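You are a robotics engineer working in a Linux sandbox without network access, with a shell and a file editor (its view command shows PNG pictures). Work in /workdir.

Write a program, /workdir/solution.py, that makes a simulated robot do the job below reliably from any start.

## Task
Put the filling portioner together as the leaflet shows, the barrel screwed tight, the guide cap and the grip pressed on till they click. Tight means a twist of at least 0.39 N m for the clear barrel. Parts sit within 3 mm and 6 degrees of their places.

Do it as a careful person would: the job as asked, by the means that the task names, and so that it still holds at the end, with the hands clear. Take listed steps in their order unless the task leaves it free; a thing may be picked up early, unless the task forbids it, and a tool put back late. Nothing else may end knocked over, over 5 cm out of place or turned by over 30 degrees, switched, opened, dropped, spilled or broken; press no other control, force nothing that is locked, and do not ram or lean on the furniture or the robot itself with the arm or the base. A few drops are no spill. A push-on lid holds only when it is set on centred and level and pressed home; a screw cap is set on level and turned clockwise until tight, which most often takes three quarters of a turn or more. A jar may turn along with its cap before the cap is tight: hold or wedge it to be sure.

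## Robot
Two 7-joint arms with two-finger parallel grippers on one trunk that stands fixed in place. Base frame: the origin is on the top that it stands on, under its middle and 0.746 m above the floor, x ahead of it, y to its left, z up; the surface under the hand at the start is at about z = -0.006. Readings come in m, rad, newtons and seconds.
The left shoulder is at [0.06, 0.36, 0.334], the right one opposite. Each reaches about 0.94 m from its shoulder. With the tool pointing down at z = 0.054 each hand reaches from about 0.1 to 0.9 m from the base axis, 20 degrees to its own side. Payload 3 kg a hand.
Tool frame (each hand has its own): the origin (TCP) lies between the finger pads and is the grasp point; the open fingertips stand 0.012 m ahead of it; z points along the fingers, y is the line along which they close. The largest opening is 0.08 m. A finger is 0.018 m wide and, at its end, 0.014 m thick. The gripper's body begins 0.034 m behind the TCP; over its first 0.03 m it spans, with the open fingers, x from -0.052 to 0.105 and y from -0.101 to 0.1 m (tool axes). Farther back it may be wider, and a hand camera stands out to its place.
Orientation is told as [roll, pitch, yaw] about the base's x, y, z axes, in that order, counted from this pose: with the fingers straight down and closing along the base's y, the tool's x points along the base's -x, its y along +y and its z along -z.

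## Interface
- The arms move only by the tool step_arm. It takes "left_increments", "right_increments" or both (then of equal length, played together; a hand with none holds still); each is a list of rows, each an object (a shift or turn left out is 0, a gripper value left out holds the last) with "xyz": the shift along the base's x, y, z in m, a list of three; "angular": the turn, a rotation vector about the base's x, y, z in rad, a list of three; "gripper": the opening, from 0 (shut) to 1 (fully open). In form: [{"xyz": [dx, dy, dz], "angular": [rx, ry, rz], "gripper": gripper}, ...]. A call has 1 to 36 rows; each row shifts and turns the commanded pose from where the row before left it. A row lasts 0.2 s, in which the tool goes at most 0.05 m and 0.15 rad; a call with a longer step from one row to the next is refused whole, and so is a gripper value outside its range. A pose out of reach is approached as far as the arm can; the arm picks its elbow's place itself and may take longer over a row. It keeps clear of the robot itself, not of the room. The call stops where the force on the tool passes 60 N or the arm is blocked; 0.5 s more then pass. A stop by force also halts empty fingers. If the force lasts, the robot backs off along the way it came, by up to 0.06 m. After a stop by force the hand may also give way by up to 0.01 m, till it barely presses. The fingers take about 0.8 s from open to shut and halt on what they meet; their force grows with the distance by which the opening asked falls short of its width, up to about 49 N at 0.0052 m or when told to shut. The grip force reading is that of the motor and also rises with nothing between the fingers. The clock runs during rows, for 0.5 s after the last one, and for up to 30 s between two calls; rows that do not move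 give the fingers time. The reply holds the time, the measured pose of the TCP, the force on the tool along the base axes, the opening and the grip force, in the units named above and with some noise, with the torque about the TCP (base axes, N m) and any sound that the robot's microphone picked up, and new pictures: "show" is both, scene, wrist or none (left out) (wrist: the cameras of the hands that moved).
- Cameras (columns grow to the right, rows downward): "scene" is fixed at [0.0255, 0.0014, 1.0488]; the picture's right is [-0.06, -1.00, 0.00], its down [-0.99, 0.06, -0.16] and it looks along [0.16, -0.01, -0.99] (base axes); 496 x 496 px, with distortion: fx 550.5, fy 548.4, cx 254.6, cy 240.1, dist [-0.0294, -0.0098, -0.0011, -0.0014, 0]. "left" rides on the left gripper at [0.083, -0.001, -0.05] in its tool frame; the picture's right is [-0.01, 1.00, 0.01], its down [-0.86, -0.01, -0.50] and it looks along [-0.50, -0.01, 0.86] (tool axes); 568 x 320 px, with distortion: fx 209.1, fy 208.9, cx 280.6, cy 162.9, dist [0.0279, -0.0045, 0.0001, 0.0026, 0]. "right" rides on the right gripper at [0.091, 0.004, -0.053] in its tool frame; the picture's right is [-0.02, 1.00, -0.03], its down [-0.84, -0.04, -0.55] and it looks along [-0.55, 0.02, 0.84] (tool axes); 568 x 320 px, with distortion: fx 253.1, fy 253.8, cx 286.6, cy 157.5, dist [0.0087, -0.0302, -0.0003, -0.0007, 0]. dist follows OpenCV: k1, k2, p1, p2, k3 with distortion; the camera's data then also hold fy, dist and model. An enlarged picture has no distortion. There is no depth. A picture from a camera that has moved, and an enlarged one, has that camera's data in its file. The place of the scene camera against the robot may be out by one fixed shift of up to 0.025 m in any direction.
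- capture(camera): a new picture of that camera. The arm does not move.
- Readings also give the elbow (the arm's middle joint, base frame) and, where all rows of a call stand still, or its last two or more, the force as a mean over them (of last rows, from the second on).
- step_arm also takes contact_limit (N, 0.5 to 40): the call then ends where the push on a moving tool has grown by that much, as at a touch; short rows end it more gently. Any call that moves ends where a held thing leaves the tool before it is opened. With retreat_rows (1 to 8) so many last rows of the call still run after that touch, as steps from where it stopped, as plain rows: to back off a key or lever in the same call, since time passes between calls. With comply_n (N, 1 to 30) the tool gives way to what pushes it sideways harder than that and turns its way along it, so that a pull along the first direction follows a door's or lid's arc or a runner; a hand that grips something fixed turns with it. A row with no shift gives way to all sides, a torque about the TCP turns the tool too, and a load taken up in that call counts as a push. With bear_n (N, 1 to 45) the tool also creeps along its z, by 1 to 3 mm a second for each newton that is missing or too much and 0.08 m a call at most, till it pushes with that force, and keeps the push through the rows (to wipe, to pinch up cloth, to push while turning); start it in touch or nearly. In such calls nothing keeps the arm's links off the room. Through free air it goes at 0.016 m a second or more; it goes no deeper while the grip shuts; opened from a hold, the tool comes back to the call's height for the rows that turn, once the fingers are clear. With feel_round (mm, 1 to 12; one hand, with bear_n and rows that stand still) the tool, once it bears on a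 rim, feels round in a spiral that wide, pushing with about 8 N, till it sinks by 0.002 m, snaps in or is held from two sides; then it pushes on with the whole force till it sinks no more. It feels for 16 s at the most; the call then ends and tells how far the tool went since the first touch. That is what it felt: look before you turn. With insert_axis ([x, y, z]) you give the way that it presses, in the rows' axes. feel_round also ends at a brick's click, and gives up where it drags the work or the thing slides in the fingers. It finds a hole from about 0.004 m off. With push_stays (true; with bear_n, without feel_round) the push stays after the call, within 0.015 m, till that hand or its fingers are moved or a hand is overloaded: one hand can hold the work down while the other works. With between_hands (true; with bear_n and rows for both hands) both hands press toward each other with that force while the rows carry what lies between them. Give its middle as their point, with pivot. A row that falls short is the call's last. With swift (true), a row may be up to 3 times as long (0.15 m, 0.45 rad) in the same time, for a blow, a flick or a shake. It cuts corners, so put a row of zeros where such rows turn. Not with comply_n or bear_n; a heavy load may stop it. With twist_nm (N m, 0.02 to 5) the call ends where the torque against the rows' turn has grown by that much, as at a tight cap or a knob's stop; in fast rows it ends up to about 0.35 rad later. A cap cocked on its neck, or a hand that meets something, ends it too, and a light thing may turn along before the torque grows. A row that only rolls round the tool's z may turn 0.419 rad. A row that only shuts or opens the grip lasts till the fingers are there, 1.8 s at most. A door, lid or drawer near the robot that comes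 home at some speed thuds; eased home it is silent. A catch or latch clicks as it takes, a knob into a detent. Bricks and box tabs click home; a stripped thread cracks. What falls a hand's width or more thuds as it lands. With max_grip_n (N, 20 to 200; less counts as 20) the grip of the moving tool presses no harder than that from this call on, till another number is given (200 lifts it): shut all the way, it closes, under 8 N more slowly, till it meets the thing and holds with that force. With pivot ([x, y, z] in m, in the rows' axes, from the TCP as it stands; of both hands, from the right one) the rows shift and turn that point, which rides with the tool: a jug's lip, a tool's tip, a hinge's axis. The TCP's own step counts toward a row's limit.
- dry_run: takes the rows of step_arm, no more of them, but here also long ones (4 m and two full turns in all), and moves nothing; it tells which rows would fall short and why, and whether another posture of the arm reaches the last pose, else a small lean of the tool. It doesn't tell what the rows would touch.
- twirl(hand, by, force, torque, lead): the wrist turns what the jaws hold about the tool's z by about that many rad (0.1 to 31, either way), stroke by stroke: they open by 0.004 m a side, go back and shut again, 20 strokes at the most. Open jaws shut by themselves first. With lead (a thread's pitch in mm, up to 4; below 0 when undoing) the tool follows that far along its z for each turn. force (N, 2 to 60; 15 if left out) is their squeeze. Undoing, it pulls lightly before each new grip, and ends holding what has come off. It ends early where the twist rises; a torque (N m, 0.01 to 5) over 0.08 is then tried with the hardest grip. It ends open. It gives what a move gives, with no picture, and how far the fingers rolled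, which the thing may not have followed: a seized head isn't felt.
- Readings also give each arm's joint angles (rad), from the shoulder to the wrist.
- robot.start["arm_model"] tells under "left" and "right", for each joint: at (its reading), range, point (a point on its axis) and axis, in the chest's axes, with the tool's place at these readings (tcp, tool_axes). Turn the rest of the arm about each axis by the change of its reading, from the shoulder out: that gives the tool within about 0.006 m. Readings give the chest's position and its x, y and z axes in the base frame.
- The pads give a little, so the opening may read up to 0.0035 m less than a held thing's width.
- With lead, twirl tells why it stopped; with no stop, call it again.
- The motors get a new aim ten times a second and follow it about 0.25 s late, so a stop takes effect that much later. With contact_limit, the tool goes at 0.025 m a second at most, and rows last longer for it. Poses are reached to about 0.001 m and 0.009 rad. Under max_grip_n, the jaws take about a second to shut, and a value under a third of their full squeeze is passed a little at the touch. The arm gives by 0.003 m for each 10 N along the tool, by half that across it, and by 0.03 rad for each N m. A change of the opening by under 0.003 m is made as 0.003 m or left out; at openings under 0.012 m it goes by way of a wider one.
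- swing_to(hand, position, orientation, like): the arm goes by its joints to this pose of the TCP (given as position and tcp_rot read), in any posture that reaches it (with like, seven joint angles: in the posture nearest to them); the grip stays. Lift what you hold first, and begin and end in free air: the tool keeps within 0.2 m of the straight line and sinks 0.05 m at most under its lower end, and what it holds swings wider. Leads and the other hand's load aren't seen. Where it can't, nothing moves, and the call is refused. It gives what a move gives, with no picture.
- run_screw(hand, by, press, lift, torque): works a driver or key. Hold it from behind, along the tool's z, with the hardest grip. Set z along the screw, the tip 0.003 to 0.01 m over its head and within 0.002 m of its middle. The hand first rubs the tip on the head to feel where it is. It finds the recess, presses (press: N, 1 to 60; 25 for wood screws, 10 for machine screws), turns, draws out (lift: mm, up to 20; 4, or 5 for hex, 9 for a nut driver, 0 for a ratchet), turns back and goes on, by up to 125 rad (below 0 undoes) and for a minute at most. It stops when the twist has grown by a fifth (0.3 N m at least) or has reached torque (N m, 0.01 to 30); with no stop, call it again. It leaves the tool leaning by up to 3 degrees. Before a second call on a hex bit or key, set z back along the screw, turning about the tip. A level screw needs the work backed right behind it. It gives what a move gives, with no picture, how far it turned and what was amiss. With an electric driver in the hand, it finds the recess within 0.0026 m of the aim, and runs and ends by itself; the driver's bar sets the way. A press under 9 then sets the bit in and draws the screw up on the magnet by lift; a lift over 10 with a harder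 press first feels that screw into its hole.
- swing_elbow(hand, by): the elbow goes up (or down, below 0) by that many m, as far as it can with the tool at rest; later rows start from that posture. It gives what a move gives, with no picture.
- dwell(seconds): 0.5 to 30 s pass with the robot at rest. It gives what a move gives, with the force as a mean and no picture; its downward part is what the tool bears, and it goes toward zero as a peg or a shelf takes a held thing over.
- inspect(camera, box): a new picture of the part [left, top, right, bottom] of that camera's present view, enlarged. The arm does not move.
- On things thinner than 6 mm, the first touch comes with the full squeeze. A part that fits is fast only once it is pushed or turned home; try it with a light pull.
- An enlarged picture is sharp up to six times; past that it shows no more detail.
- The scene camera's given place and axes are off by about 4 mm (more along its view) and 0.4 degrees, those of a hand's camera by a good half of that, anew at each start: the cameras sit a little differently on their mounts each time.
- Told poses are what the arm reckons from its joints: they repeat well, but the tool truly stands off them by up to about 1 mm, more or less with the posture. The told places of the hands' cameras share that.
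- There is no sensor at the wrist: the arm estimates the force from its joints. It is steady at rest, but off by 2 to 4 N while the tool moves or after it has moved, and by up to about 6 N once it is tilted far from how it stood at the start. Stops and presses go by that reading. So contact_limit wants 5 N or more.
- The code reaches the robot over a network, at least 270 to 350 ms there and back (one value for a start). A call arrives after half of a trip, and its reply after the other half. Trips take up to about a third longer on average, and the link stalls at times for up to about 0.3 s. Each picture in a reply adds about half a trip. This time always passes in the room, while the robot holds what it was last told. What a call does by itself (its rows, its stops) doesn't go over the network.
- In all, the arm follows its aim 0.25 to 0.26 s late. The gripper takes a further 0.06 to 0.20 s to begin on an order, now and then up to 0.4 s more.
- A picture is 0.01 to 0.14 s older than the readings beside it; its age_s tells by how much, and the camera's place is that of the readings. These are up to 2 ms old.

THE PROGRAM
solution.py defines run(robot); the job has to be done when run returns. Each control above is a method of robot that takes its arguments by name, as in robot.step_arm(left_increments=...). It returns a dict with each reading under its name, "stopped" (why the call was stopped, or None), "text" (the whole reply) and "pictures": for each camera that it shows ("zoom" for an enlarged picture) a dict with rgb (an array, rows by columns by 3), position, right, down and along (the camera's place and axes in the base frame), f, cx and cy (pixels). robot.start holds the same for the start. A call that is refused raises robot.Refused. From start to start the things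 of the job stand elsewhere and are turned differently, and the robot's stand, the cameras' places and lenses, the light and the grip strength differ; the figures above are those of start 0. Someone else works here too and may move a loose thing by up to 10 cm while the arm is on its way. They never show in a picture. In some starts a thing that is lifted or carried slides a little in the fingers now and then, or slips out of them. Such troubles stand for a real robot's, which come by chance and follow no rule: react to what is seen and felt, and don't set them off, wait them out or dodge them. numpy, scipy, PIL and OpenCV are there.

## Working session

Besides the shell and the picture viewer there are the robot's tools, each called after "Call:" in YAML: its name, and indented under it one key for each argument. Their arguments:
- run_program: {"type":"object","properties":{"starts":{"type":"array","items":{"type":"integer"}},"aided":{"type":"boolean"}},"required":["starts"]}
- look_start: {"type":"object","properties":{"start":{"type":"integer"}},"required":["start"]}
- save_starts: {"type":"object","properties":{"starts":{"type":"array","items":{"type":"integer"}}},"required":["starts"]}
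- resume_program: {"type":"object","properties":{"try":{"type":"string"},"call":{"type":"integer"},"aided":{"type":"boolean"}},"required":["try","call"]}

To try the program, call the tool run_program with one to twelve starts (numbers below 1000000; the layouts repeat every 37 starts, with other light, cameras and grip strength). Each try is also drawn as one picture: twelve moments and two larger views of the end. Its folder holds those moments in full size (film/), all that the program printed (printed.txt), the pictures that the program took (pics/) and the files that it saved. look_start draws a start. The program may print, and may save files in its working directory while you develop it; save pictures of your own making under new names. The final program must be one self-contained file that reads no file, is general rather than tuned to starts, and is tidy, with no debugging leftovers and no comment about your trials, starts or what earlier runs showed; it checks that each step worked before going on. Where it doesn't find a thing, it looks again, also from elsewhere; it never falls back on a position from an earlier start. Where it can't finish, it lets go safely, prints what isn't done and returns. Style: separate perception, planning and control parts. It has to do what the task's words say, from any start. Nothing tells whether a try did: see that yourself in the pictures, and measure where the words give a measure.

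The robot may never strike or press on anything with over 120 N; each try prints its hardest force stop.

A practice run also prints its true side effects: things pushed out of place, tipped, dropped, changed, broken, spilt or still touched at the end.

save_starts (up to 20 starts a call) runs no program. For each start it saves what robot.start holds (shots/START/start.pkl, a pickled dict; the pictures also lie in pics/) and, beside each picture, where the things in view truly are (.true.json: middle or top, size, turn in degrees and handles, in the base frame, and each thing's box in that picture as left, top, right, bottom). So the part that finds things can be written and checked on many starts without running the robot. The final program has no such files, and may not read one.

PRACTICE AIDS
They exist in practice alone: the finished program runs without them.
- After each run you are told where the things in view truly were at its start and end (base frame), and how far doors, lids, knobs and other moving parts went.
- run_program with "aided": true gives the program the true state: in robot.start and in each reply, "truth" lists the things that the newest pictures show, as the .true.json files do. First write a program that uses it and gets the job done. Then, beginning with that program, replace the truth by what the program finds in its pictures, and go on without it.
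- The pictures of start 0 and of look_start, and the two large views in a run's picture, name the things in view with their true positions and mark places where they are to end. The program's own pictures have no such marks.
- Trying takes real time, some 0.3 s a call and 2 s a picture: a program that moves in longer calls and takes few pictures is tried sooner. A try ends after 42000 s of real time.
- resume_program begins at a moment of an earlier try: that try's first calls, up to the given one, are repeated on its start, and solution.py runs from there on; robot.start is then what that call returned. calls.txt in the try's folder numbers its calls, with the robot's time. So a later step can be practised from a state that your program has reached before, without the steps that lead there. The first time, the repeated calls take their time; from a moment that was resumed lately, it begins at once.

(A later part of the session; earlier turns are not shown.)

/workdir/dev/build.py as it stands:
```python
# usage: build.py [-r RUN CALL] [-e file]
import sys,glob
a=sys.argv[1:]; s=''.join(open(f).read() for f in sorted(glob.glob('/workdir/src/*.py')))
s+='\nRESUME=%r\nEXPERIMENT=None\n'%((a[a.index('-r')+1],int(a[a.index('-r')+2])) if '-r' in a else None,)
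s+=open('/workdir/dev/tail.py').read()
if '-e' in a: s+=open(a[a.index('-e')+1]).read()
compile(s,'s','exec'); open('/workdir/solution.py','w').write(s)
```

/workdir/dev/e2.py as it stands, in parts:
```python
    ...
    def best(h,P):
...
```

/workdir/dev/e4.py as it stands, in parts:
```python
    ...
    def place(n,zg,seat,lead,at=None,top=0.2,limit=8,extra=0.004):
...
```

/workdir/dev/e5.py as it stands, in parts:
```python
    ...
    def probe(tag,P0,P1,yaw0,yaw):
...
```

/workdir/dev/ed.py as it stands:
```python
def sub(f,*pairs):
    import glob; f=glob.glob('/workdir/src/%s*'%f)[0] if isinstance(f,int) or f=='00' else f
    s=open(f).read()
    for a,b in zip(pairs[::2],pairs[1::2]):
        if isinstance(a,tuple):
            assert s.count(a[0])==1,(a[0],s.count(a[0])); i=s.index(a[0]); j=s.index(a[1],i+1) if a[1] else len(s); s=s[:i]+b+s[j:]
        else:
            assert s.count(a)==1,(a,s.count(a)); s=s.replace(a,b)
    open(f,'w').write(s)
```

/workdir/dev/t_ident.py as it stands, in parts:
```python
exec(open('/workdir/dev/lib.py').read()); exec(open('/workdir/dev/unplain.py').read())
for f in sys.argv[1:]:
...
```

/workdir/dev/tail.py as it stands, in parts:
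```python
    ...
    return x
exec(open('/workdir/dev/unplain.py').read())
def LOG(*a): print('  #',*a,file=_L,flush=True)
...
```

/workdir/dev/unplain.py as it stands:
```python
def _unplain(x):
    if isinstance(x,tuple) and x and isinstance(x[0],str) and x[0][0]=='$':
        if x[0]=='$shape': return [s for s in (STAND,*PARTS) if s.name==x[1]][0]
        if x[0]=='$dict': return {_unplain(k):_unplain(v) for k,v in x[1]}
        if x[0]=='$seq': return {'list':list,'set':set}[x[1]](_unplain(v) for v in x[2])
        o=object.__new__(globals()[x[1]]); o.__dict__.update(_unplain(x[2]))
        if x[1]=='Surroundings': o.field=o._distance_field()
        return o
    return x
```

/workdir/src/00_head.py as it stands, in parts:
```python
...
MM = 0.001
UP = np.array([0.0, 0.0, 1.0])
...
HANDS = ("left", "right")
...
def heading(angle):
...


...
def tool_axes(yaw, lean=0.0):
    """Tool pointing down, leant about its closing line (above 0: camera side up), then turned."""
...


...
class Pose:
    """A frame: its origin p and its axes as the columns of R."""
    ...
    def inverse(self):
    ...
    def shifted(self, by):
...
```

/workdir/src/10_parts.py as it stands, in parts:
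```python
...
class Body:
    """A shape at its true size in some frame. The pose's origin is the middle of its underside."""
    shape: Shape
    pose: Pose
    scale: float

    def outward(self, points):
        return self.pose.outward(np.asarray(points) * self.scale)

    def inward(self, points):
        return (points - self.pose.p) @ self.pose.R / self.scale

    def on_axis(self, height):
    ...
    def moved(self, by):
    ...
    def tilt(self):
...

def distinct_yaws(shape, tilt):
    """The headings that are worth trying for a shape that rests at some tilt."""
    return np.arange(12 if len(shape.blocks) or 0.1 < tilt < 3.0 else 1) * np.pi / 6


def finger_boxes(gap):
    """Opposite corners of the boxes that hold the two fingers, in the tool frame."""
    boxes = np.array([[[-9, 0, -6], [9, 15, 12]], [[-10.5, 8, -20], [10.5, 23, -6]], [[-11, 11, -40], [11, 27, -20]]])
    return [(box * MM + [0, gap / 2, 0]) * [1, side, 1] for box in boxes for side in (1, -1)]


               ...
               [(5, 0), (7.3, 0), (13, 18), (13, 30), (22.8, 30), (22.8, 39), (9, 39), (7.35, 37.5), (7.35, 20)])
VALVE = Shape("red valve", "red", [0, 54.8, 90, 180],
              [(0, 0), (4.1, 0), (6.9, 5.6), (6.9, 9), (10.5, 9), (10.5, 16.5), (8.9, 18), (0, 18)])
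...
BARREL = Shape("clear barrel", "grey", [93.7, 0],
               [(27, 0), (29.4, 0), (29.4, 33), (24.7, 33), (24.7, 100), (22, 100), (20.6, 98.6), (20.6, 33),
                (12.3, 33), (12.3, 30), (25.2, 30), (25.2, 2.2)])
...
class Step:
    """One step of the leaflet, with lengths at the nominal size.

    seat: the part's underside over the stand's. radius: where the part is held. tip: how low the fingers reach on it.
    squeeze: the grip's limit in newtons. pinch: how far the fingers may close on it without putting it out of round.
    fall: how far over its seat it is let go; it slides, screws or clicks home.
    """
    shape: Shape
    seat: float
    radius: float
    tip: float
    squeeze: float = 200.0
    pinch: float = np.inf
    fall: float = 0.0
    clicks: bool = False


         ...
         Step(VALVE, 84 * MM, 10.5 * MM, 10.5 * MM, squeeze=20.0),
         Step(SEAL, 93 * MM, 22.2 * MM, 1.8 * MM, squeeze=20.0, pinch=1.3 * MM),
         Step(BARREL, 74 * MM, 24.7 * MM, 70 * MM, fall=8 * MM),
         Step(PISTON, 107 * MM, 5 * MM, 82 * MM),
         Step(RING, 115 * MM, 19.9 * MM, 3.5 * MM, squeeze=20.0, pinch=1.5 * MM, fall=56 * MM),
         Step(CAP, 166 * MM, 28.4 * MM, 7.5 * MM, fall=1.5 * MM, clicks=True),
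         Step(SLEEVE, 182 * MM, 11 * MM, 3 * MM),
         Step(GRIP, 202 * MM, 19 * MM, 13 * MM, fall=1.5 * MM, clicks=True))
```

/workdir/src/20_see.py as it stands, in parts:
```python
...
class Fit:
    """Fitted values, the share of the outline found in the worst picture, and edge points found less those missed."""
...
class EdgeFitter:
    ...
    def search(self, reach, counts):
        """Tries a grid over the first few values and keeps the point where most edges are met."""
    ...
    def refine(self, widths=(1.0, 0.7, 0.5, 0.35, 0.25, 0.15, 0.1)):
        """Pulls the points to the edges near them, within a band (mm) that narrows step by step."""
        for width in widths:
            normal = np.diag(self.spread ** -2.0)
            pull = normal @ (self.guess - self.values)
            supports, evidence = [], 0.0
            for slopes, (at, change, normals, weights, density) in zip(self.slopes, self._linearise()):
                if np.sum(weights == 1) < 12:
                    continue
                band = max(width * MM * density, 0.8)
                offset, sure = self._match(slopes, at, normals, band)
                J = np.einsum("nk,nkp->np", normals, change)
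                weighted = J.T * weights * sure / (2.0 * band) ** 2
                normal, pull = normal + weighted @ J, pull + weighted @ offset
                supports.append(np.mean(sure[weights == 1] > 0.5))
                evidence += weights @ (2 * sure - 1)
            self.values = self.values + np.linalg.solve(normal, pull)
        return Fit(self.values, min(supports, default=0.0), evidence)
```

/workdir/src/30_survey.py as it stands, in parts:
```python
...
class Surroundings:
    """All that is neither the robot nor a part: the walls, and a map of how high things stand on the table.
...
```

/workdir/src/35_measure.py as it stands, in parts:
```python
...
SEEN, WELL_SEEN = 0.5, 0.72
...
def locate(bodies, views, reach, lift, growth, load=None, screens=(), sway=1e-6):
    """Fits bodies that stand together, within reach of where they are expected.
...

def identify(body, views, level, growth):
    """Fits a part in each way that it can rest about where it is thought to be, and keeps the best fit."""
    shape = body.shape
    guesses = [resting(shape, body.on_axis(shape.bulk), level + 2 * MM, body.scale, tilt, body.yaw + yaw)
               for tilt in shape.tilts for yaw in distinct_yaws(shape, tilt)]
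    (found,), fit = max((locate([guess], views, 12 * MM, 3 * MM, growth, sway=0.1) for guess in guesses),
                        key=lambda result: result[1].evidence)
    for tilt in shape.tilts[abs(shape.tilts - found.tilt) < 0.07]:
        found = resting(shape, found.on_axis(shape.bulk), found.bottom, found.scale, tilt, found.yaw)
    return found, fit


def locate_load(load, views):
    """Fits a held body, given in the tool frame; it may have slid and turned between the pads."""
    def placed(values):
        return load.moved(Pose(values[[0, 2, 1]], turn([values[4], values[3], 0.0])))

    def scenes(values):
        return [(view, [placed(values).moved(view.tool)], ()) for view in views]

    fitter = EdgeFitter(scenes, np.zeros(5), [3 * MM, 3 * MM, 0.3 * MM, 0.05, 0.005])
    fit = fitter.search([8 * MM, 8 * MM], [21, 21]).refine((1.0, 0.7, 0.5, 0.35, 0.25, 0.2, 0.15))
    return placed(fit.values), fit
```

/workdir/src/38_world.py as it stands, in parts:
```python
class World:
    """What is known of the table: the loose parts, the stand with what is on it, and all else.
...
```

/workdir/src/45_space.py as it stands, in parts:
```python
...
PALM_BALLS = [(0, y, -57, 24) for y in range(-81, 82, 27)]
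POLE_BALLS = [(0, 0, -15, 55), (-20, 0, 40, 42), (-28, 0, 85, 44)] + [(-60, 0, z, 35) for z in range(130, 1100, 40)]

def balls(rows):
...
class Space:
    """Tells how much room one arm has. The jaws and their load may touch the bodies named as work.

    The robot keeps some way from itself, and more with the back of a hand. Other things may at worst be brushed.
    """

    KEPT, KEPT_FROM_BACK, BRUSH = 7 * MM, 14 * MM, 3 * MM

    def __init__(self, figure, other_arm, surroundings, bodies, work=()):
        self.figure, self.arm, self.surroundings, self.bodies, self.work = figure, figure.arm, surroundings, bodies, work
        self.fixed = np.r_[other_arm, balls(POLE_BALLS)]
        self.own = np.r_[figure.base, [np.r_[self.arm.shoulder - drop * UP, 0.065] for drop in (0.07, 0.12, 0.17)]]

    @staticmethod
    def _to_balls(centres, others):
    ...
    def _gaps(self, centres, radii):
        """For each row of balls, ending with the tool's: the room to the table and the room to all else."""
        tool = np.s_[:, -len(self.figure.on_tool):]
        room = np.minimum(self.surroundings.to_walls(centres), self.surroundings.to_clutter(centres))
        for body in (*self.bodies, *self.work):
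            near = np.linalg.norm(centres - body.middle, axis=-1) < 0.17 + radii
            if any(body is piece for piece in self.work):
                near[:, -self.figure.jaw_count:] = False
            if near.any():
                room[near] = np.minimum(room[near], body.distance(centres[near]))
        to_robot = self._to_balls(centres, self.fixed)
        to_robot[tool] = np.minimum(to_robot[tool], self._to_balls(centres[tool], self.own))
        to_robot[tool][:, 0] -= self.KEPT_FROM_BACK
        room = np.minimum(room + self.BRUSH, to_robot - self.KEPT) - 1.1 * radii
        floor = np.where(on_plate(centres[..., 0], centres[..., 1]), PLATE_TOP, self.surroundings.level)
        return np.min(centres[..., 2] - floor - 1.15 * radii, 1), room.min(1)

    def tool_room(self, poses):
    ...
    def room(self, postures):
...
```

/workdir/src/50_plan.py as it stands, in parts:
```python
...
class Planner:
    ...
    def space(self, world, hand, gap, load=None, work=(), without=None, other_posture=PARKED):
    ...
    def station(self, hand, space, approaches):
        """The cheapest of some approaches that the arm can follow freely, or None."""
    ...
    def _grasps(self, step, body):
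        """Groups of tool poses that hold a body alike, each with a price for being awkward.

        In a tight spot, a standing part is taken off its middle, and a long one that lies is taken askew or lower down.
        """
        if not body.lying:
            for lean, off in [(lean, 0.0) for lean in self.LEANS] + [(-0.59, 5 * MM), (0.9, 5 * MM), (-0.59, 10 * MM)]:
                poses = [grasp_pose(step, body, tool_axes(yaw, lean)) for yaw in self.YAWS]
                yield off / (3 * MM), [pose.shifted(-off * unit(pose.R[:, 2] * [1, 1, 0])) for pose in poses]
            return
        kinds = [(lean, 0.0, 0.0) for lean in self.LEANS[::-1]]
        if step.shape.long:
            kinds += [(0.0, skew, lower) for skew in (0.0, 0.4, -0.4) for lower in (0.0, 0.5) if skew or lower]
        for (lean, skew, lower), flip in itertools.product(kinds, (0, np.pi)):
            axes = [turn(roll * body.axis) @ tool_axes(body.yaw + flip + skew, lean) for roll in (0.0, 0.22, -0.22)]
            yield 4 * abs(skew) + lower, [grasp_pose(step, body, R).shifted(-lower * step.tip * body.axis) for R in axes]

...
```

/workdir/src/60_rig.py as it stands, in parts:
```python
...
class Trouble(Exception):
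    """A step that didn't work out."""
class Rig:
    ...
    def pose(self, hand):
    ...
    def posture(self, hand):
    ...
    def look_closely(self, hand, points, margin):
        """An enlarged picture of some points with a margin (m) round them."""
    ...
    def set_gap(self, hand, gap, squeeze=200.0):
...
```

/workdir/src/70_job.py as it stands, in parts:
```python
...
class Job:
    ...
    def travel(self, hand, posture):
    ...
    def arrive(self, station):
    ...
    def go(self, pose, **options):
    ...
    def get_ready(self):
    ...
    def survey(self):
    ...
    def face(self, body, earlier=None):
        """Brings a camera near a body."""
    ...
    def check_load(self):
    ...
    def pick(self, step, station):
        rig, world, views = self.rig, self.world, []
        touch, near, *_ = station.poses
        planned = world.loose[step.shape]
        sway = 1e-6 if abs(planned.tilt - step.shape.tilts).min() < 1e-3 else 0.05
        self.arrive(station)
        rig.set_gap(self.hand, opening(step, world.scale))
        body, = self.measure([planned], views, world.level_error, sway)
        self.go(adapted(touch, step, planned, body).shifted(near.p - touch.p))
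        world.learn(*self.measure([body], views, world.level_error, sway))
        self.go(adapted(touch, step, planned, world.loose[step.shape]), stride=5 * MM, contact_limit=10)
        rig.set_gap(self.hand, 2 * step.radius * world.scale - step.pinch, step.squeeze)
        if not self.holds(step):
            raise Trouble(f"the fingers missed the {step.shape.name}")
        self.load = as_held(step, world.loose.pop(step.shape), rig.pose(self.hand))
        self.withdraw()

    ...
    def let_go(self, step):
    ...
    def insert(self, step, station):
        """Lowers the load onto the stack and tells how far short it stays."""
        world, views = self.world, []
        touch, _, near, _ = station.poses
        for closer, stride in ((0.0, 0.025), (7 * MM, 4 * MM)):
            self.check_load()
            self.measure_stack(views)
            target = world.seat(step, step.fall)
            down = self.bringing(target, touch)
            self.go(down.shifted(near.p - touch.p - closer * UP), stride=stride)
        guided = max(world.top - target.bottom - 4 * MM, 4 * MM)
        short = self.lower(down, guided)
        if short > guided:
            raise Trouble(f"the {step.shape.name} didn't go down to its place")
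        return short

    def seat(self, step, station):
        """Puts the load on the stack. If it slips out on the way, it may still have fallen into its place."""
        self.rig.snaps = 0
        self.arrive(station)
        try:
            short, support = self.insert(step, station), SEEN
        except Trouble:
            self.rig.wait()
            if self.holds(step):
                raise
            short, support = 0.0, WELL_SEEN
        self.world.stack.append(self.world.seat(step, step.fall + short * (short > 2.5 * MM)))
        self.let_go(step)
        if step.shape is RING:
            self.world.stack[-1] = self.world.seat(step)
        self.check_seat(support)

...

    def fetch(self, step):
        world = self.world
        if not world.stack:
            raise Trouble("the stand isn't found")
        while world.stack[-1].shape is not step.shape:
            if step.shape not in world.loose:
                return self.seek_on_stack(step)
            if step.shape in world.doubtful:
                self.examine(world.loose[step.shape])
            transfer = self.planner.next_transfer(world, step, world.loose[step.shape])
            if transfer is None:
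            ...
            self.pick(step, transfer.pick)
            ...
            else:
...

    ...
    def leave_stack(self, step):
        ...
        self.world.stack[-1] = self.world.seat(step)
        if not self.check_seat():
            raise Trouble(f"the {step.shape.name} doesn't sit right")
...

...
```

View /workdir/tmp/a.png

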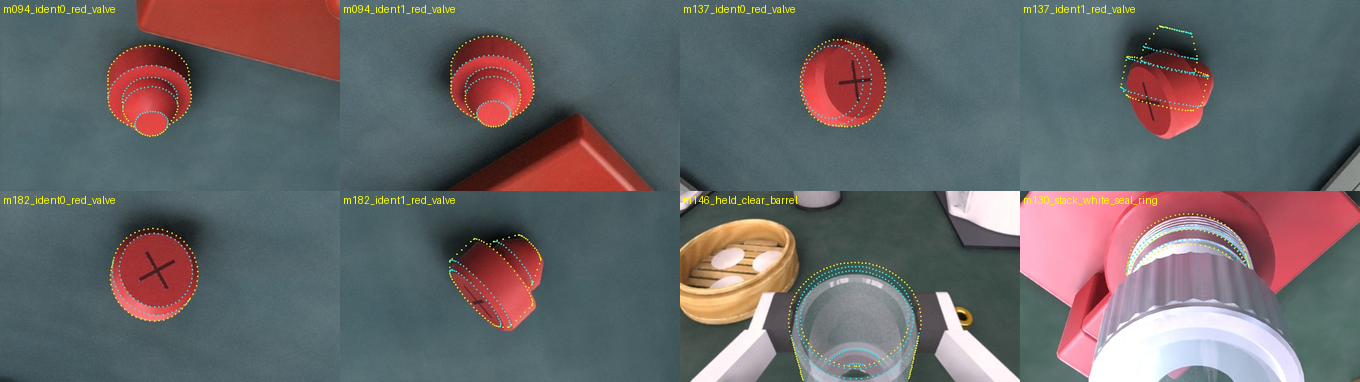

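```bash
cd /workdir && cat > tmp/t.py <<'EOF'
exec(open('/workdir/dev/lib.py').read()); exec(open('/workdir/dev/unplain.py').read())
import re
L=open('runs/030_start8/log.txt').read()
tt={int(m[1]):float(m[2]) for m in re.finditer(r'^(\d+) \S+ \w ([\d.]+)',L,re.M)}
for f in sorted(glob.glob('runs/030_start8/c1*.pkl')):
    n=int(f.split('/c')[1][:3]); t=pickle.load(open(f,'rb'))['truth']['red valve']; print(n,tt.get(n-1),t['centre'],[v for k,v in t.items() if k in('yaw','turn','tilt')],end=' | ')
print(t)
for g in sorted(glob.glob('runs/030_start8/m1*ident*.pkl')):
    v,found,scr,T=_unplain(pickle.load(open(g,'rb'))); r,fit=identify(found[0],[v],-0.0055,0.003); print(g[-30:],np.degrees([r.tilt,r.yaw]),r.middle*1000,fit.support)
v,found,scr,T=_unplain(pickle.load(open(glob.glob('runs/030_start6/m146*.pkl')[0],'rb')))
load=found[0].moved(v.tool.inverse()); print(load.on_axis(.079),load.axis)
for dx in (0,9,18,27):
  for dz in (-6,0,6):
    l,fit=locate_load(replace(load,pose=load.pose.shifted([dx*MM,0,dz*MM])),[v]); print(dx,dz,l.on_axis(.079)*1000,l.axis,'%.2f %.0f'%(fit.support,fit.evidence))
EOF
python3 tmp/t.py
```

```text
107 240.9 [0.423, 0.094, 0.003] [68.0, 54] | 109 244.4 [0.423, 0.094, 0.003] [68.0, 54] | 111 247.0 [0.423, 0.094, 0.003] [68.0, 54] | 113 251.7 [0.423, 0.094, 0.003] [68.0, 54] | 115 254.8 [0.423, 0.094, 0.003] [68.0, 54] | 118 263.7 [0.423, 0.094, 0.003] [68.0, 54] | 120 267.3 [0.423, 0.094, 0.003] [68.0, 54] | 122 269.9 [0.423, 0.094, 0.003] [68.0, 54] | 124 274.6 [0.423, 0.094, 0.003] [68.0, 54] | 126 277.1 [0.423, 0.094, 0.003] [68.0, 54] | 140 315.5 [0.423, 0.094, 0.003] [68.0, 54] | 142 319.0 [0.423, 0.094, 0.003] [68.0, 54] | 144 321.5 [0.423, 0.094, 0.003] [68.0, 54] | 146 326.2 [0.423, 0.094, 0.003] [68.0, 54] | 148 328.7 [0.423, 0.094, 0.003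] [68.0, 54] | 151 336.0 [0.423, 0.094, 0.003] [68.0, 54] | 153 339.6 [0.423, 0.094, 0.003] [68.0, 54] | 155 342.3 [0.423, 0.094, 0.003] [68.0, 54] | 157 346.9 [0.423, 0.094, 0.003] [68.0, 54] | 159 349.5 [0.423, 0.094, 0.003] [68.0, 54] | 162 361.9 [0.423, 0.094, 0.003] [68.0, 54] | 164 365.3 [0.423, 0.094, 0.003] [68.0, 54] | 166 368.4 [0.423, 0.094, 0.003] [68.0, 54] | 169 374.2 [0.423, 0.094, 0.003] [68.0, 54] | 171 377.2 [0.423, 0.094, 0.003] [68.0, 54] | {'name': 'red valve', 'centre': [0.423, 0.094, 0.003], 'size': [0.022, 0.022, 0.019], 'yaw': 68.0, 'tilt': 54, 'foot_top_z': [-0.015, 0.021]}
art8/m137_ident0_red_valve.pkl [  54.8   -161.183] [421.647  93.349   2.146] 1.0
art8/m137_ident1_red_valve.pkl [  54.8  -161.04] [423.676  93.73    3.028] 0.9204545454545454
art8/m182_ident0_red_valve.pkl [  54.8   -161.025] [422.396  92.954   2.022] 1.0
art8/m182_ident1_red_valve.pkl [  54.8   -160.838] [423.346  93.362   3.324] 0.9270833333333334
[-0.009  0.    -0.   ] [0.997 0.    0.076]
0 -6 [-16.018  -0.03   -0.825] [0.997 0.    0.074] 0.84 81
0 0 [-16.019  -0.031  -0.828] [0.997 0.    0.074] 0.85 81
0 6 [-16.055  -0.03   -0.787] [0.997 0.    0.072] 0.80 80
9 -6 [-10.77    0.001  -0.799] [0.997 0.    0.08 ] 0.51 -56
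9 0 [-8.329  0.009 -0.366] [0.997 0.    0.079] 0.42 -67
9 6 [-9.308  0.014 -0.36 ] [0.997 0.    0.072] 0.39 -72
18 -6 [10.513  0.264 -9.914] [0.998 0.    0.069] 0.38 -91
18 0 [4.538 0.035 0.56 ] [0.998 0.    0.067] 0.42 -86
18 6 [13.952 -0.187 12.138] [0.997 0.    0.078] 0.36 -108
27 -6 [ 11.797   0.168 -10.243] [0.997 0.    0.072] 0.25 -107
27 0 [13.129  0.002  1.411] [0.997 0.    0.082] 0.35 -111
27 6 [17.808 -0.256 10.788] [ 0.999 -0.     0.05 ] 0.29 -122
```

```bash
cd /workdir && cat dev/x4.py | head -40; cat dev/t_self.py; ls runs/028*/ | head -20
```

```text
def EXPERIMENT(job):
    step=STEPS[4]; w=job.world; rig=job.rig; rig.snaps=0; P=job.planner
    piston=w.stack[-2]
    st=P._on_stack(w,0.026,[P._from_above(grasp_pose(step,piston,-np.inf,tool_axes(y)),0.035) for y in P.YAWS])
    job.approach_stack(st,0.026); h=job.hand
    def tr(tag): rig.look_closely(h,w.stack[-1].points,0.01); LOG('EXP',tag,[(n.split()[-1],_T[n]['centre'],_T[n].get('tilt')) for n in ('piston','blue piston ring')])
    g=grasp_pose(step,w.stack[-2],-np.inf,st.poses[0].R); job.go(g,stride=5*MM); tr('before')
    rig.set_gap(h,0,20); tr('gripped')
    for a in (.5,-.5,0): rig.move(h,Pose(g.p,turn(a*UP)@g.R),swivel=.14)
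    tr('twist')
    for d in ([1,0,0],[0,1,0],[-1,0,0],[0,-1,0],[0,0,0]): rig.move(h,g.shifted(np.array(d)*2*MM))
    tr('wiggle')
    for k in range(2):
        rig.move(h,g.shifted(.02*UP)); rig.move(h,g)
    tr('pump')
__name__='x'; exec(open('/workdir/dev/t_plan.py').read())
w,P=load(14); w=World(); w.surroundings.field[:]=1; w.surroundings.level=-0.1
sp=P.space(w,'right',0.08)
for p,yaw in [((.215,.33,.02),3.14),((.26,.33,.02),1.57),((.23,.33,.2),1.57),((.16,.24,.02),1.57),((.085,0,.02),3.14),((.07,0,.06),3.14),((.06,0,.1),3.14),((.04,0,.2),3.14),((.14,0,.02),0),((.12,0,.06),0),((.11,0,.1),0),((.09,0,.2),0),((.221,.321,.2),3.0)]:
    print(p,yaw,sp.tool_room([Pose(np.array(p),tool_axes(yaw))])[1]*1000)
c008_left.pkl
c010_left.pkl
c014_left.pkl
c016_left.pkl
c018_left.pkl
c023_right.pkl
c025_right.pkl
c027_right.pkl
c029_right.pkl
c031_right.pkl
calls.txt
film
film.png
log.txt
pics
printed.txt
probe.pkl
solution.py
state31.pkl
```

```bash
cd /workdir && sed -n '/^def EXPERIMENT/,$p' runs/028*/solution.py | cut -c1-260; ls -d runs/028*; python3 -c "
import pickle,glob;d=pickle.load(open(glob.glob('runs/028*/probe.pkl')[0],'rb'));print(len(d));print(str(d[0])[:700])"
```

```text
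def EXPERIMENT(job):
    job.get_ready(); job.survey(); w=job.world; rig=job.rig; P=job.planner; res=[]
    def probe(tag,h,centre,d,yawoff,lean,z,far):
        R=tool_axes(np.arctan2(d[1],d[0])+np.pi+yawoff,lean); p0=np.r_[centre,z]+far*d; now=rig.aims[h]
        rv=Rotation.from_matrix(R@now.R.T).as_rotvec()
        rows=[{'angular':rv.tolist()},{'xyz':(p0-now.p).tolist()}]+[{'xyz':(-0.003*d).tolist()}]*34
        r=rig.robot.r.dry_run(**{h+'_increments':rows})
        sp=P.space(w,h,0.06); F=sp.figure; c=np.array([Pose(p0-0.003*k*d,R).outward(F.on_tool[:,:3]) for k in range(35)])
        room=(np.minimum(sp._to_balls(c,sp.fixed),sp._to_balls(c,sp.own))-1.1*F.on_tool[:,3]).min(1)-.007
        res.append((tag,h,p0,R,d,far,r['text'])); LOG('PROBE',tag,h,yawoff,lean,'model %.0f'%(1000*far-3*np.argmax(room<0)),r['text'][:330].replace('\n','|'))
    for tag,h,centre,a in (('ofront','right',(.06,.36),0),('oside','right',(.06,.36),-1.57),('odiag','right',(.06,.36),-.8),('front','left',(.06,.36),0),('side','left',(.06,.36),-1.57),('pole','left',(0,0),0),('pside','left',(0,0),1.57)):
        d=heading(a); far=.17 if tag[0]=='p' else .2
        for yawoff,leans in ((0,(0,-.3,-.5)),(.5,(-.4,)),(np.pi,(.6,.9))):
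            R=tool_axes(a+np.pi+yawoff,leans[-1]); p=np.r_[centre,.03]+(far-.03)*d
            sp=P.space(w,h,0.06); sp.bodies=[]; S=sp.surroundings=Surroundings(); S.field[:]=1
            st=P.station(h,sp,[[Pose(p+k*.05*UP+k*.01*d,R) for k in range(4)]])
            if st is None or P.space(w,h,.06).room(st.posture[None])[1][0]<0: LOG('PROBE none',tag,yawoff); continue
            try: job.travel(h,st.posture)
            except Trouble: continue
            rig.set_gap(h,.06)
            for lean in leans: probe(tag,h,centre,d,yawoff,lean,.01,far)
    pickle.dump(res,open('probe.pkl','wb'))
runs/028_start29
23
('ofront', 'right', array([0.26, 0.36, 0.01]), array([[ 1.0000000e+00, -1.2246468e-16,  0.0000000e+00],
       [-1.2246468e-16, -1.0000000e+00,  0.0000000e+00],
       [ 0.0000000e+00,  0.0000000e+00, -1.0000000e+00]]), array([1., 0., 0.]), 0.2, "right hand would fall short: row 19, 20, 21, 22, 23, 24, 25, 26, 27, 28, 29, 30, 31, 32, 33, 34, 35, 36 (row 19: the arm would meet the robot's body; short by 0.005 m and 0.0 rad; no clear posture reaches the last pose from here)")
```

```bash
cd /workdir && cat > dev/x6.py <<'EOF'
def EXPERIMENT(job):
    job.get_ready(); job.survey(); w=job.world; rig=job.rig; P=job.planner; res=[]; rng=np.random.default_rng(0)
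    def probe(tag,h,centre,d,yawoff,lean,z,far):
        R=tool_axes(np.arctan2(d[1],d[0])+np.pi+yawoff,lean); p0=np.r_[centre,z]+far*d; now=rig.aims[h]
        rv=Rotation.from_matrix(R@now.R.T).as_rotvec()
        rows=[{'angular':rv.tolist()},{'xyz':(p0-now.p).tolist()}]+[{'xyz':(-0.005*d).tolist()}]*34
        r=rig.robot.r.dry_run(**{h+'_increments':rows})
        res.append((tag,h,p0,R,d,far,r['text'],rig.posture(h),yawoff,lean))
    for tag,h,centre,a in (('front','right',(.06,-.36),0),('out','right',(.06,-.36),-.8),('in','right',(.06,-.36),.8),('side','right',(.06,-.36),1.57),('ofront','right',(.06,.36),0),('odiag','right',(.06,.36),-.8),('oside','right',(.06,.36),-1.57),('lin','left',(.06,.36),-.8),('pole','left',(0,0),0),('pside','left',(0,0),1.3)):
        d=heading(a); far=.19 if tag[0]=='p' or 'side' in tag else .23
        for yawoff in np.arange(10)*np.pi/5+rng.uniform(-.3,.3):
            R=tool_axes(a+np.pi+yawoff,0); p=np.r_[centre,.05]+far*d
            sp=P.space(w,h,0.06); sp.bodies=[]; S=sp.surroundings=Surroundings(); S.field[:]=1; S.walls=w.surroundings.walls
            st=P.station(h,sp,[[Pose(p+k*.05*UP,R) for k in range(4)]])
            if st is None or P.space(w,h,.06).room(st.posture[None])[1][0]<0: LOG('PROBE none',tag,yawoff); continue
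            try: job.travel(h,st.posture)
            except Trouble: continue
            rig.set_gap(h,.06)
            for lean in (-.55,0,.5,.9): probe(tag,h,centre,d,yawoff,lean,rng.uniform(.01,.05),far)
    pickle.dump(res,open('probe.pkl','wb'))
EOF
python3 dev/build.py -e dev/x6.py
```

```text
(no output)
```

Call:
run_program:
  starts: [33]
  aided: true

```text
start 33: the program ran to its end; ended at 254 s after 227 calls; force stops 0; side effects: none; picture: runs/031_start33/film.png
truly, at the start (base frame, m): portioner stand middle [0.346, -0.072, 0.041], turned -75.0 degrees; steel nozzle middle [0.376, -0.194, 0.019], turned 164.0 degrees; red valve middle [0.369, 0.035, 0.009], turned 132.0 degrees; white seal ring middle [0.503, 0.238, 0.005], turned -2.0 degrees; piston middle [0.231, -0.174, 0.053], turned -46.0 degrees; blue piston ring middle [0.248, -0.431, 0.004], turned 69.0 degrees; brass portion sleeve middle [0.445, -0.192, 0.009], turned 6.0 degrees; clear barrel middle [0.394, 0.184, 0.028], turned -132.0 degrees; black guide cap middle [0.433, -0.335, 0.008], turned -11.0 degrees; red piston grip middle [0.147, 0.022, 0.016], turned 17.0 degrees; portioner leaflet middle [0.597, -0.062, 0.135], turned -95.0 degrees
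truly, at the end (base frame, m): portioner stand middle [0.346, -0.072, 0.041], turned -75.0 degrees; steel nozzle middle [0.376, -0.194, 0.019], turned 164.0 degrees; red valve middle [0.369, 0.035, 0.009], turned 132.0 degrees; white seal ring middle [0.503, 0.238, 0.005], turned -2.0 degrees; piston middle [0.231, -0.174, 0.053], turned -46.0 degrees; blue piston ring middle [0.248, -0.431, 0.004], turned 69.0 degrees; brass portion sleeve middle [0.445, -0.192, 0.009], turned 6.0 degrees; clear barrel middle [0.394, 0.184, 0.028], turned -132.0 degrees; black guide cap middle [0.433, -0.335, 0.008], turned -11.0 degrees; red piston grip middle [0.147, 0.022, 0.016], turned 17.0 degrees; drying block middle [0.283, 0.151, 0.017], turned -95.0 degrees; portioner leaflet middle [0.597, -0.062, 0.135], turned -95.0 degrees
```

```bash
cd /workdir && cat > dev/t_self.py <<'EOF'
__name__='x'; exec(open('/workdir/dev/t_plan.py').read())
import re
w,P=load(14); w=World(); w.surroundings.field[:]=1; w.surroundings.level=-0.1; w.surroundings.walls[:,2]-=1
D=[]
for r in pickle.load(open('runs/031_start33/probe.pkl','rb'))+pickle.load(open('runs/028_start29/probe.pkl','rb')):
    tag,h,p0,R,d,far,text=r[:7]; st=.005 if len(r)>7 else .003
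    m=re.search(r"\(row (\d+): the arm would meet the robot's ([a-z ]+); short by ([\d.]+) m and ([\d.]+)",text)
    if not m or int(m[1])<3: continue
    k=(int(m[1])-2)*st-float(m[3]); D.append((tag,h,Pose(p0-k*d,R),far-k,*(r[8:] or (9,9))))
D.append(('26','right',Pose(np.array([.165,-.469,.0535]),tool_axes(.26,.9)),0,0,.9))
SP={h:P.space(w,h,0.06) for h in HANDS}
if len(sys.argv)>1:
  for tag,h,pose,rad,yo,le in D:
    sp=SP[h]; F=sp.figure; c=pose.outward(F.on_tool[:,:3]); B=np.r_[sp.fixed,sp.own]
    g=cdist(c,B[:,:3])-B[:,3]-1.1*F.on_tool[:,3:]; g[0]-=sp.KEPT_FROM_BACK; i,j=np.unravel_index(g.argmin(),g.shape)
    print(tag,'%.1f %.1f r%.0f z%.0f: %.0f'%(yo,le,rad*1000,pose.p[2]*1000,sp.tool_room([pose])[1][0]*1000),'b%d'%i,'z%.0f'%(B[j,2]*1000),end=' | ')
print(len(D),np.percentile([SP[h].tool_room([pose])[1][0]*1000 for _,h,pose,*_ in D],[0,10,25,50,75,90,100]))
EOF
python3 dev/t_self.py v; grep -c "PROBE none" runs/031_start33/log.txt
```

```text
ofront 0.2 0.0 r156 z34: -6 b0 z94 | ofront 0.8 0.0 r174 z43: 10 b1 z94 | ofront 0.8 0.5 r223 z10: 19 b1 z94 | ofront 1.4 0.0 r203 z39: 8 b9 z94 | ofront 1.4 0.5 r205 z17: 5 b9 z34 | ofront 1.4 0.9 r205 z45: 9 b9 z94 | ofront 2.1 0.0 r194 z22: 11 b1 z94 | ofront 2.1 0.5 r173 z27: 17 b9 z34 | ofront 2.7 0.0 r196 z37: 5 b7 z94 | ofront 2.7 0.5 r161 z36: 15 b7 z94 | ofront 2.7 0.9 r131 z35: 9 b41 z34 | ofront 3.3 0.0 r211 z50: 14 b8 z94 | ofront 4.0 -0.6 r213 z36: 7 b5 z94 | ofront 4.0 0.0 r164 z38: -0 b5 z94 | ofront 4.6 -0.6 r208 z39: 10 b15 z94 | ofront 4.6 0.0 r204 z31: 9 b15 z94 | ofront 5.2 -0.6 r171 z46: 16 b15 z94 | ofront 5.2 0.0 r193 z47: 13 b15 z94 | ofront 5.8 -0.6 r128 z23: 6 b0 z94 | ofront 5.8 0.0 r155 z34: -4 b0 z94 | odiag 0.2 -0.6 r129 z19: 7 b0 z94 | odiag 0.2 0.0 r159 z35: -3 b0 z94 | odiag 0.9 -0.6 r148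 z41: 11 b33 z34 | odiag 0.9 0.0 r183 z20: 12 b1 z94 | odiag 1.5 -0.6 r202 z23: 13 b9 z34 | odiag 1.5 0.0 r206 z16: 9 b1 z94 | odiag 1.5 0.5 r206 z28: 10 b1 z94 | odiag 1.5 0.9 r205 z42: 12 b9 z94 | odiag 2.1 -0.6 r220 z19: 10 b1 z94 | odiag 2.1 0.0 r193 z12: 12 b1 z94 | odiag 2.1 0.5 r168 z26: 16 b9 z34 | odiag 2.1 0.9 r151 z18: 12 b41 z34 | odiag 2.7 0.0 r205 z33: 11 b7 z94 | odiag 2.7 0.5 r167 z22: 16 b7 z94 | odiag 2.7 0.9 r130 z37: 10 b41 z34 | odiag 3.4 0.0 r213 z48: 16 b8 z94 | odiag 3.4 0.5 r169 z25: 18 b8 z94 | odiag 3.4 0.9 r128 z14: 16 b45 z34 | odiag 4.0 0.0 r176 z47: 10 b5 z94 | odiag 4.0 0.5 r149 z28: 11 b8 z94 | odiag 4.0 0.9 r148 z48: 12 b47 z34 | odiag 4.6 -0.6 r207 z30: 12 b15 z94 | odiag 4.6 0.0 r208 z27: 12 b5 z94 | odiag 4.6 0.5 r202 z35: 13 b15 z94 | odiag 4.6 0.9 r196 z50: 14 b15 z94 | odiag 5.3 -0.6 r165 z48: 15 b15 z94 | odiag 5.3 0.0 r191 z28: 11 b5 z94 | odiag 5.3 0.5 r221 z40: 15 b5 z94 | odiag 5.9 -0.6 r131 z31: 9 b0 z94 | odiag 5.9 0.0 r159 z41: 0 b0 z94 | odiag 5.9 0.5 r213 z27: 26 b0 z34 | pole -0.2 -0.6 r68 z39: 11 b37 z-15 | pole -0.2 0.0 r87 z47: -3 b0 z85 | pole -0.2 0.5 r133 z49: 9 b0 z85 | pole 0.4 -0.6 r74 z45: 15 b35 z-15 | pole 0.4 0.0 r78 z49: -8 b0 z85 | pole 0.4 0.5 r114 z48: -4 b0 z85 | pole 0.4 0.9 r178 z16: 19 b0 z-15 | pole 1.0 -0.6 r98 z49: 17 b33 z-15 | pole 1.0 0.0 r99 z46: -4 b9 z85 | pole 1.0 0.5 r139 z43: 3 b1 z85 | pole 1.0 0.9 r164 z29: 11 b1 z85 | pole 1.7 -0.6 r149 z19: 18 b9 z40 | pole 1.7 0.0 r134 z42: 5 b9 z85 | pole 1.7 0.5 r127 z47: 7 b9 z85 | pole 1.7 0.9 r135 z21: 17 b9 z-15 | pole 2.3 -0.6 r136 z32: -3 b1 z85 | pole 2.3 0.0 r94 z28: -1 b1 z85 | pole 2.3 0.5 r93 z47: 15 b41 z-15 | pole 2.3 0.9 r74 z12: -18 b41 z-15 | pole 2.9 -0.6 r179 z39: 13 b7 z-15 | pole 2.9 0.0 r132 z35: 2 b7 z85 | pole 2.9 0.5 r84 z11: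 0 b7 z85 | pole 2.9 0.9 r69 z39: 14 b35 z-15 | pole 3.5 0.0 r114 z40: -6 b8 z85 | pole 3.5 0.5 r71 z31: 1 b8 z85 | pole 3.5 0.9 r75 z47: 19 b37 z-15 | pole 4.2 -0.6 r158 z13: 14 b5 z85 | pole 4.2 0.0 r101 z44: -3 b15 z85 | pole 4.2 0.5 r92 z13: -10 b47 z-15 | pole 4.8 -0.6 r127 z27: 8 b15 z85 | pole 4.8 0.0 r133 z49: 6 b15 z85 | pole 5.4 -0.6 r84 z20: -8 b39 z-15 | pole 5.4 0.0 r89 z46: 1 b15 z85 | pole 5.4 0.5 r145 z19: 7 b5 z85 | pole 5.4 0.9 r175 z15: 15 b5 z-15 | ofront 9.0 9.0 r154 z10: -9 b0 z94 | ofront 9.0 9.0 r125 z10: -1 b0 z94 | oside 9.0 9.0 r155 z10: -7 b0 z94 | oside 9.0 9.0 r139 z10: -2 b0 z94 | oside 9.0 9.0 r127 z10: 2 b0 z94 | oside 9.0 9.0 r137 z10: 4 b0 z94 | odiag 9.0 9.0 r157 z10: -6 b0 z94 | odiag 9.0 9.0 r142 z10: 1 b0 z94 | odiag 9.0 9.0 r129 z10: 4 b0 z94 | odiag 9.0 9.0 r139 z10: 6 b0 z94 | odiag 9.0 9.0 r156 z10: 14 b8 z94 | odiag 9.0 9.0 r126 z10: 18 b8 z94 | front 9.0 9.0 r153 z10: 11 b8 z94 | front 9.0 9.0 r123 z10: 15 b8 z94 | side 9.0 9.0 r154 z10: 12 b8 z94 | pole 9.0 9.0 r86 z10: -11 b0 z85 | 26 0.0 0.9 r0 z54: 12 b47 z34 | 103 [-18.188  -3.941   1.459  10.184  13.919  16.408  25.513]
70
```

```bash
cd /workdir && cat > tmp/t.py <<'EOF'
import sys; sys.argv=sys.argv[:1]
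exec(open('dev/t_self.py').read())
from scipy.optimize import least_squares
F=SP['left'].figure
def room(B,poses,back=.007):
    out=[]
    for pose in poses:
        g=cdist(pose.outward(F.on_tool[:,:3]),B[:,:3])-B[:,3]-1.1*F.on_tool[:,3:]; g[0]-=back; out.append(g.min()-.02)
    return np.array(out)*1000-2
pp=[d[2] for d in D if d[0]=='pole']
def pole(v): return balls([(v[0],0,0,v[1]),(v[2],0,40,v[3]),(v[4],0,85,v[5])]+[(-60,0,z,35) for z in range(130,400,40)])
r=least_squares(lambda v:(lambda x:np.where(x>0,2*x,x))(room(pole(v),pp)),[0,40,-20,42,-28,40],loss='soft_l1',f_scale=3); print(r.x,np.sort(room(pole(r.x),pp)).round())
bp=[Pose(d[2].p-[.06,.36 if d[2].p[1]>0 else -.36,0],d[2].R) for d in D if d[0]!='pole']
def base(v): return balls([(0,0,34,v[0]),(0,0,94,v[1]),(-70,0,44,90),(0,0,164,62),(0,0,214,62)])
r=least_squares(lambda v:(lambda x:np.where(x>0,2*x,x))(room(base(v),bp,v[2]/1000)),[88,82,7],loss='soft_l1',f_scale=3); print(r.x,np.sort(room(base(r.x),bp,r.x[2]/1000)).round())
EOF
python3 tmp/t.py
```

```text
103 [-18.188  -3.941   1.459  10.184  13.919  16.408  25.513]
[-35.633 -28.089  -8.161  39.053  -3.374 -24.079] [-22. -11. -10.  -8.  -8.  -8.  -7.  -7.  -6.  -6.  -5.  -5.  -4.  -4.  -3.  -3.  -3.  -3.  -2.  -2.  -0.   0.   0.   0.   0.   1.   1.   1.   1.   1.   2.   3.   3.   5.   5.  12.]
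[85.763 81.304  0.434] [-15.  -9.  -9.  -8.  -7.  -7.  -7.  -7.  -6.  -5.  -5.  -5.  -5.  -4.  -4.  -4.  -4.  -4.  -4.  -4.  -4.  -4.  -3.  -3.  -3.  -3.  -3.  -3.  -3.  -3.  -3.  -2.  -2.  -2.  -1.  -1.  -1.  -1.  -1.
  -1.  -1.  -1.  -0.  -0.  -0.  -0.   0.   0.   0.   1.   1.   1.   1.   2.   2.   2.   2.   3.   3.   3.   3.   4.   4.   5.   5.   6.  17.]
```

```bash
cd /workdir && cat > tmp/e.py <<'EOF'
exec(open('dev/ed.py').read())
sub(45,'[(0, 0, -15, 55), (-20, 0, 40, 42), (-28, 0, 85, 44)]','[(-6, 0, 0, 38), (-8, 0, 40, 40), (-28, 0, 85, 38)]',
'''    The robot keeps some way from itself, and more with the back of a hand. Other things may at worst be brushed.''','''    The robot keeps some way from itself. Other things may at worst be brushed.''',
'KEPT, KEPT_FROM_BACK, BRUSH = 7 * MM, 14 * MM, 3 * MM','KEPT, BRUSH = 19 * MM, 3 * MM',
'''        to_robot[tool][:, 0] -= self.KEPT_FROM_BACK
''','')
sub(10,('    squeeze: the grip','    """\n    shape: Shape\n    seat'),'''    squeeze: the grip's limit in newtons. proud: how far over its seat it rests till it is screwed or clicked home.
    drop: how far over that it is let go. catch: how much higher it may stick while the grip puts it out of round.
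''',
'''    pinch: float = np.inf
    fall: float = 0.0
''','''    proud: float = 0.0
    drop: float = 0.0
    catch: float = 0.0
''',
'pinch=1.3 * MM','catch=6 * MM','pinch=1.5 * MM, fall=56 * MM','drop=56 * MM, catch=2 * MM','70 * MM, fall=8','70 * MM, proud=8',
'7.5 * MM, fall=1.5','7.5 * MM, proud=1.5','13 * MM, fall=1.5','13 * MM, proud=1.5',
('def distinct_yaws','def finger_boxes'),'''def distinct_yaws(shape, tilt, count):
    """The headings that are worth trying for a shape that rests at some tilt."""
    return np.arange(count if len(shape.blocks) or 0.1 < tilt < 3.0 else 1) * 2 * np.pi / count


''')
sub(30,'distinct_yaws(shape, tilt)','distinct_yaws(shape, tilt, 12)')
sub(35,'distinct_yaws(shape, tilt)','distinct_yaws(shape, tilt, 24)',
'fitter.search([8 * MM, 8 * MM], [21, 21])','fitter.search([(18 if load.shape.long else 8) * MM] * 2, [35, 35])')
sub(20,'''            supports, evidence = [], 0.0
''','''            found, evidence = [], 0.0
''','supports.append(np.mean(sure[weights == 1] > 0.5))','found.append(sure[weights == 1] > 0.5)',
'''        return Fit(self.values, min(supports''','''        supports = [(sum(hits) + 30 * np.concatenate(found).mean()) / (len(hits) + 30) for hits in found]
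        return Fit(self.values, min(supports''')
sub(50,'world.seat(step, step.fall)','world.seat(step, step.proud + step.drop)',
'for skew in (0.0, 0.4, -0.4) for lower in (0.0, 0.5) if skew or lower]','for skew in (0.0, 0.4, -0.4) for lower in (0.2, 0.5)]',
'yield 4 * abs(skew) + lower,','yield 7 * abs(skew) + 2 * lower,')
sub(70,'rig.set_gap(self.hand, 2 * step.radius * world.scale - step.pinch, step.squeeze)','rig.set_gap(self.hand, 0.0, step.squeeze)',
'''        self.arrive(station)
        self.check_load()
''','''        self.arrive(station)
        with contextlib.suppress(Trouble):
            self.check_load()
''',
'target = world.seat(step, step.fall)','target = world.seat(step, step.proud + step.drop)',
'if short > guided:','if short > guided + step.catch:',
('        self.world.stack.append(self.world.seat(step, step.fall + short','    def fetch'),'''        self.world.stack.append(self.world.seat(step, step.proud + short * (short > 2.5 * MM)))
        self.let_go(step)
        self.check_seat(self.world.seat(step, step.proud), support)

    def check_seat(self, meant, support=SEEN):
        """Looks for the newest part of the stack where it was left and where it is meant to be.

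        True if it sits straight and low enough. One that is at neither place counts as lost.
        """
        *under, left = self.world.stack
        view = self.rig.look_closely(self.hand, np.r_[left.points, meant.points], 12 * MM)
        screens = [screen for screen in under[-2:] if screen.shape is not BARREL]
        (found,), fit = best(locate([body], [view], 6 * MM, 3 * MM, 1e-6, screens=screens, sway=0.1) for body in (left, meant))
        if fit.support < support or found.top < meant.top - 4.5 * MM:
            self.world.stack.pop()
            raise Trouble(f"the {meant.shape.name} isn't seen on the portioner")
        if found.top < left.top - 3 * MM:
            self.world.stack[-1] = meant
        return found.top < meant.top + 5 * MM and found.tilt < 0.07

    def seek_on_stack(self, step):
        """A part that is nowhere on the table may have fallen into its place."""
        body = self.world.seat(step, step.proud)
        if not self.face(body):
            raise Trouble(f"the {step.shape.name} isn't found")
        self.world.stack.append(body)
        self.check_seat(body, WELL_SEEN)

''',
'if not self.check_seat():','if not self.check_seat(self.world.seat(step)):')
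sub(35,'''    (found,), fit = max((locate([guess], views, 12 * MM, 3 * MM, growth, sway=0.1) for guess in guesses),
                        key=lambda result: result[1].evidence)
''','''    (found,), fit = best(locate([guess], views, 12 * MM, 3 * MM, growth, sway=0.1) for guess in guesses)
''','def identify(','''def best(results):
    return max(results, key=lambda result: result[1].evidence)


def identify(''')
EOF
python3 tmp/e.py; sed -i 's/best(locate/best_fit(locate/; s/def best(results/def best_fit(results/' src/35_measure.py src/70_job.py; sed -i 's/; g\[0\]-=sp.KEPT_FROM_BACK//' dev/t_self.py; grep -n "\.fall\|pinch" src/*.py dev/t_plan.py dev/diag.py
export OMP_NUM_THREADS=1; (python3 dev/t_plan.py 2 6 7 8 9 13 > tmp/p1.txt 2>&1 &) ; python3 dev/t_plan.py 26 17 19 24 32 36; sleep 20; cat tmp/p1.txt
```

```text
src/70_job.py:372:        self.lower(home.shifted(step.fall * UP))
26 21s/0 noz:NONE[ 0.153 -0.472] val:R(1.2) rin:R+ bar:L0.8,-0.9(3.3)++R scr2.4(0.3) pis:L+ rin:R cap:L sle:L-0.2,-0.2(1.5)+ gri:L
17 34s/2 noz:R val:L rin:L+ bar:R(10.6)+++++R0.4,-1.2(3.5)++L scr2.4(0.4) pis:L+ rin:L-0.6,-0.6(10.4)+++ cap:R sle:R+ gri:L
19 30s/3 noz:R-0.2,-0.2(2.4)+ val:R0.2,0.2(1.3)+ rin:L(3.9)+++++ bar:L-0.0,1.5(5.0)R+ scr2.4(1.0) pis:L-0.2,-0.2(1.2) rin:R(1.3)++ cap:R sle:R0.2,0.2(1.0) gri:L+
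24 30s/9 noz:R-0.4,-0.4(2.3)+ val:L0.2,0.2(1.8) rin:L bar:L-0.2,1.4(4.1)+R scr2.4(0.5) pis:R rin:R0.9,0.9(6.8)+++R cap:L sle:R-0.2,-0.2(1.2) gri:L+
32 38s/1 noz:L val:R rin:R-0.6,-0.6(8.0)++ bar:R-0.4,-0.4(9.1)+L0.0,1.5(4.2)++L scr2.4(0.6) pis:L-0.2,-0.2(1.2)+ rin:L-0.6,-0.6(7.8)+ cap:L0.2,0.2(1.1) sle:L gri:L-0.2,-0.2(1.4)
36 16s/0 noz:L-0.2,-0.2(1.1) val:R rin:R bar:R0.6,-1.0(3.7)R scr2.4(0.4) pis:L0.2,0.2 rin:R-0.2,-0.2(2.4)++ cap:R sle:L-0.4,-0.4(2.3) gri:L0.2,0.2(1.1)
2 22s/1 noz:R+ val:R(1.9) rin:L0.4,0.4(1.3) bar:L0.7,-0.9(7.5)++R0.2,0.2(1.1)+ scr2.4(0.4) pis:R+ rin:R cap:R+ sle:L0.2,0.2 gri:R(2.2)+++
6 21s/1 noz:L0.2,0.2(1.8) val:L-0.2,-0.2(2.3) rin:L-0.2,-0.2(1.4)+ bar:L-0.0,1.5(5.4)+++L0.2,0.2(1.3) scr2.4(1.9) pis:L-0.2,-0.2(1.2) rin:L0.9,0.9(4.6)+ cap:L0.2,0.2(1.3) sle:L0.4,0.4(1.4) gri:L0.4,0.4(1.4)
7 30s/9 noz:R+++ val:R rin:L0.8,0.8(2.5)++ bar:L0.4,-1.2(4.2)+++R scr2.4(0.4) pis:L0.4,0.4(1.5) rin:R+ cap:R(1.1)+ sle:R0.2,0.2(1.1)+ gri:R-0.2,-0.2(2.4)+++++
8 33s/5 noz:R-0.2,-0.2(2.5) val:L rin:R0.2,0.2(1.3) bar:L0.4,-1.2(3.9)+R0.2,0.2(1.2) scr2.4(0.4) pis:L0.4,0.4(1.7) rin:R0.9,0.9(2.8)++++++ cap:L++ sle:L0.2,0.2(1.2)+ gri:L-0.4,-0.4(2.2)+++
9 24s/3 noz:L val:L rin:L bar:R-0.0,1.5(5.4)+L(1.3)+ scr2.4(0.2) pis:R rin:R-0.2,-0.2(3.2)++++ cap:R(1.7)++ sle:L+ gri:R-0.4,-0.4(8.2)
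13 21s/2 noz:R0.4,0.4(2.2) val:L0.2,0.2 rin:L+ bar:R0.4,-1.2(4.1)+L scr2.4(0.8) pis:L rin:L0.4,0.4(3.8)++++ cap:L-0.2,-0.2(1.8)+++ sle:R0.8,0.8(3.7)+ gri:L
```

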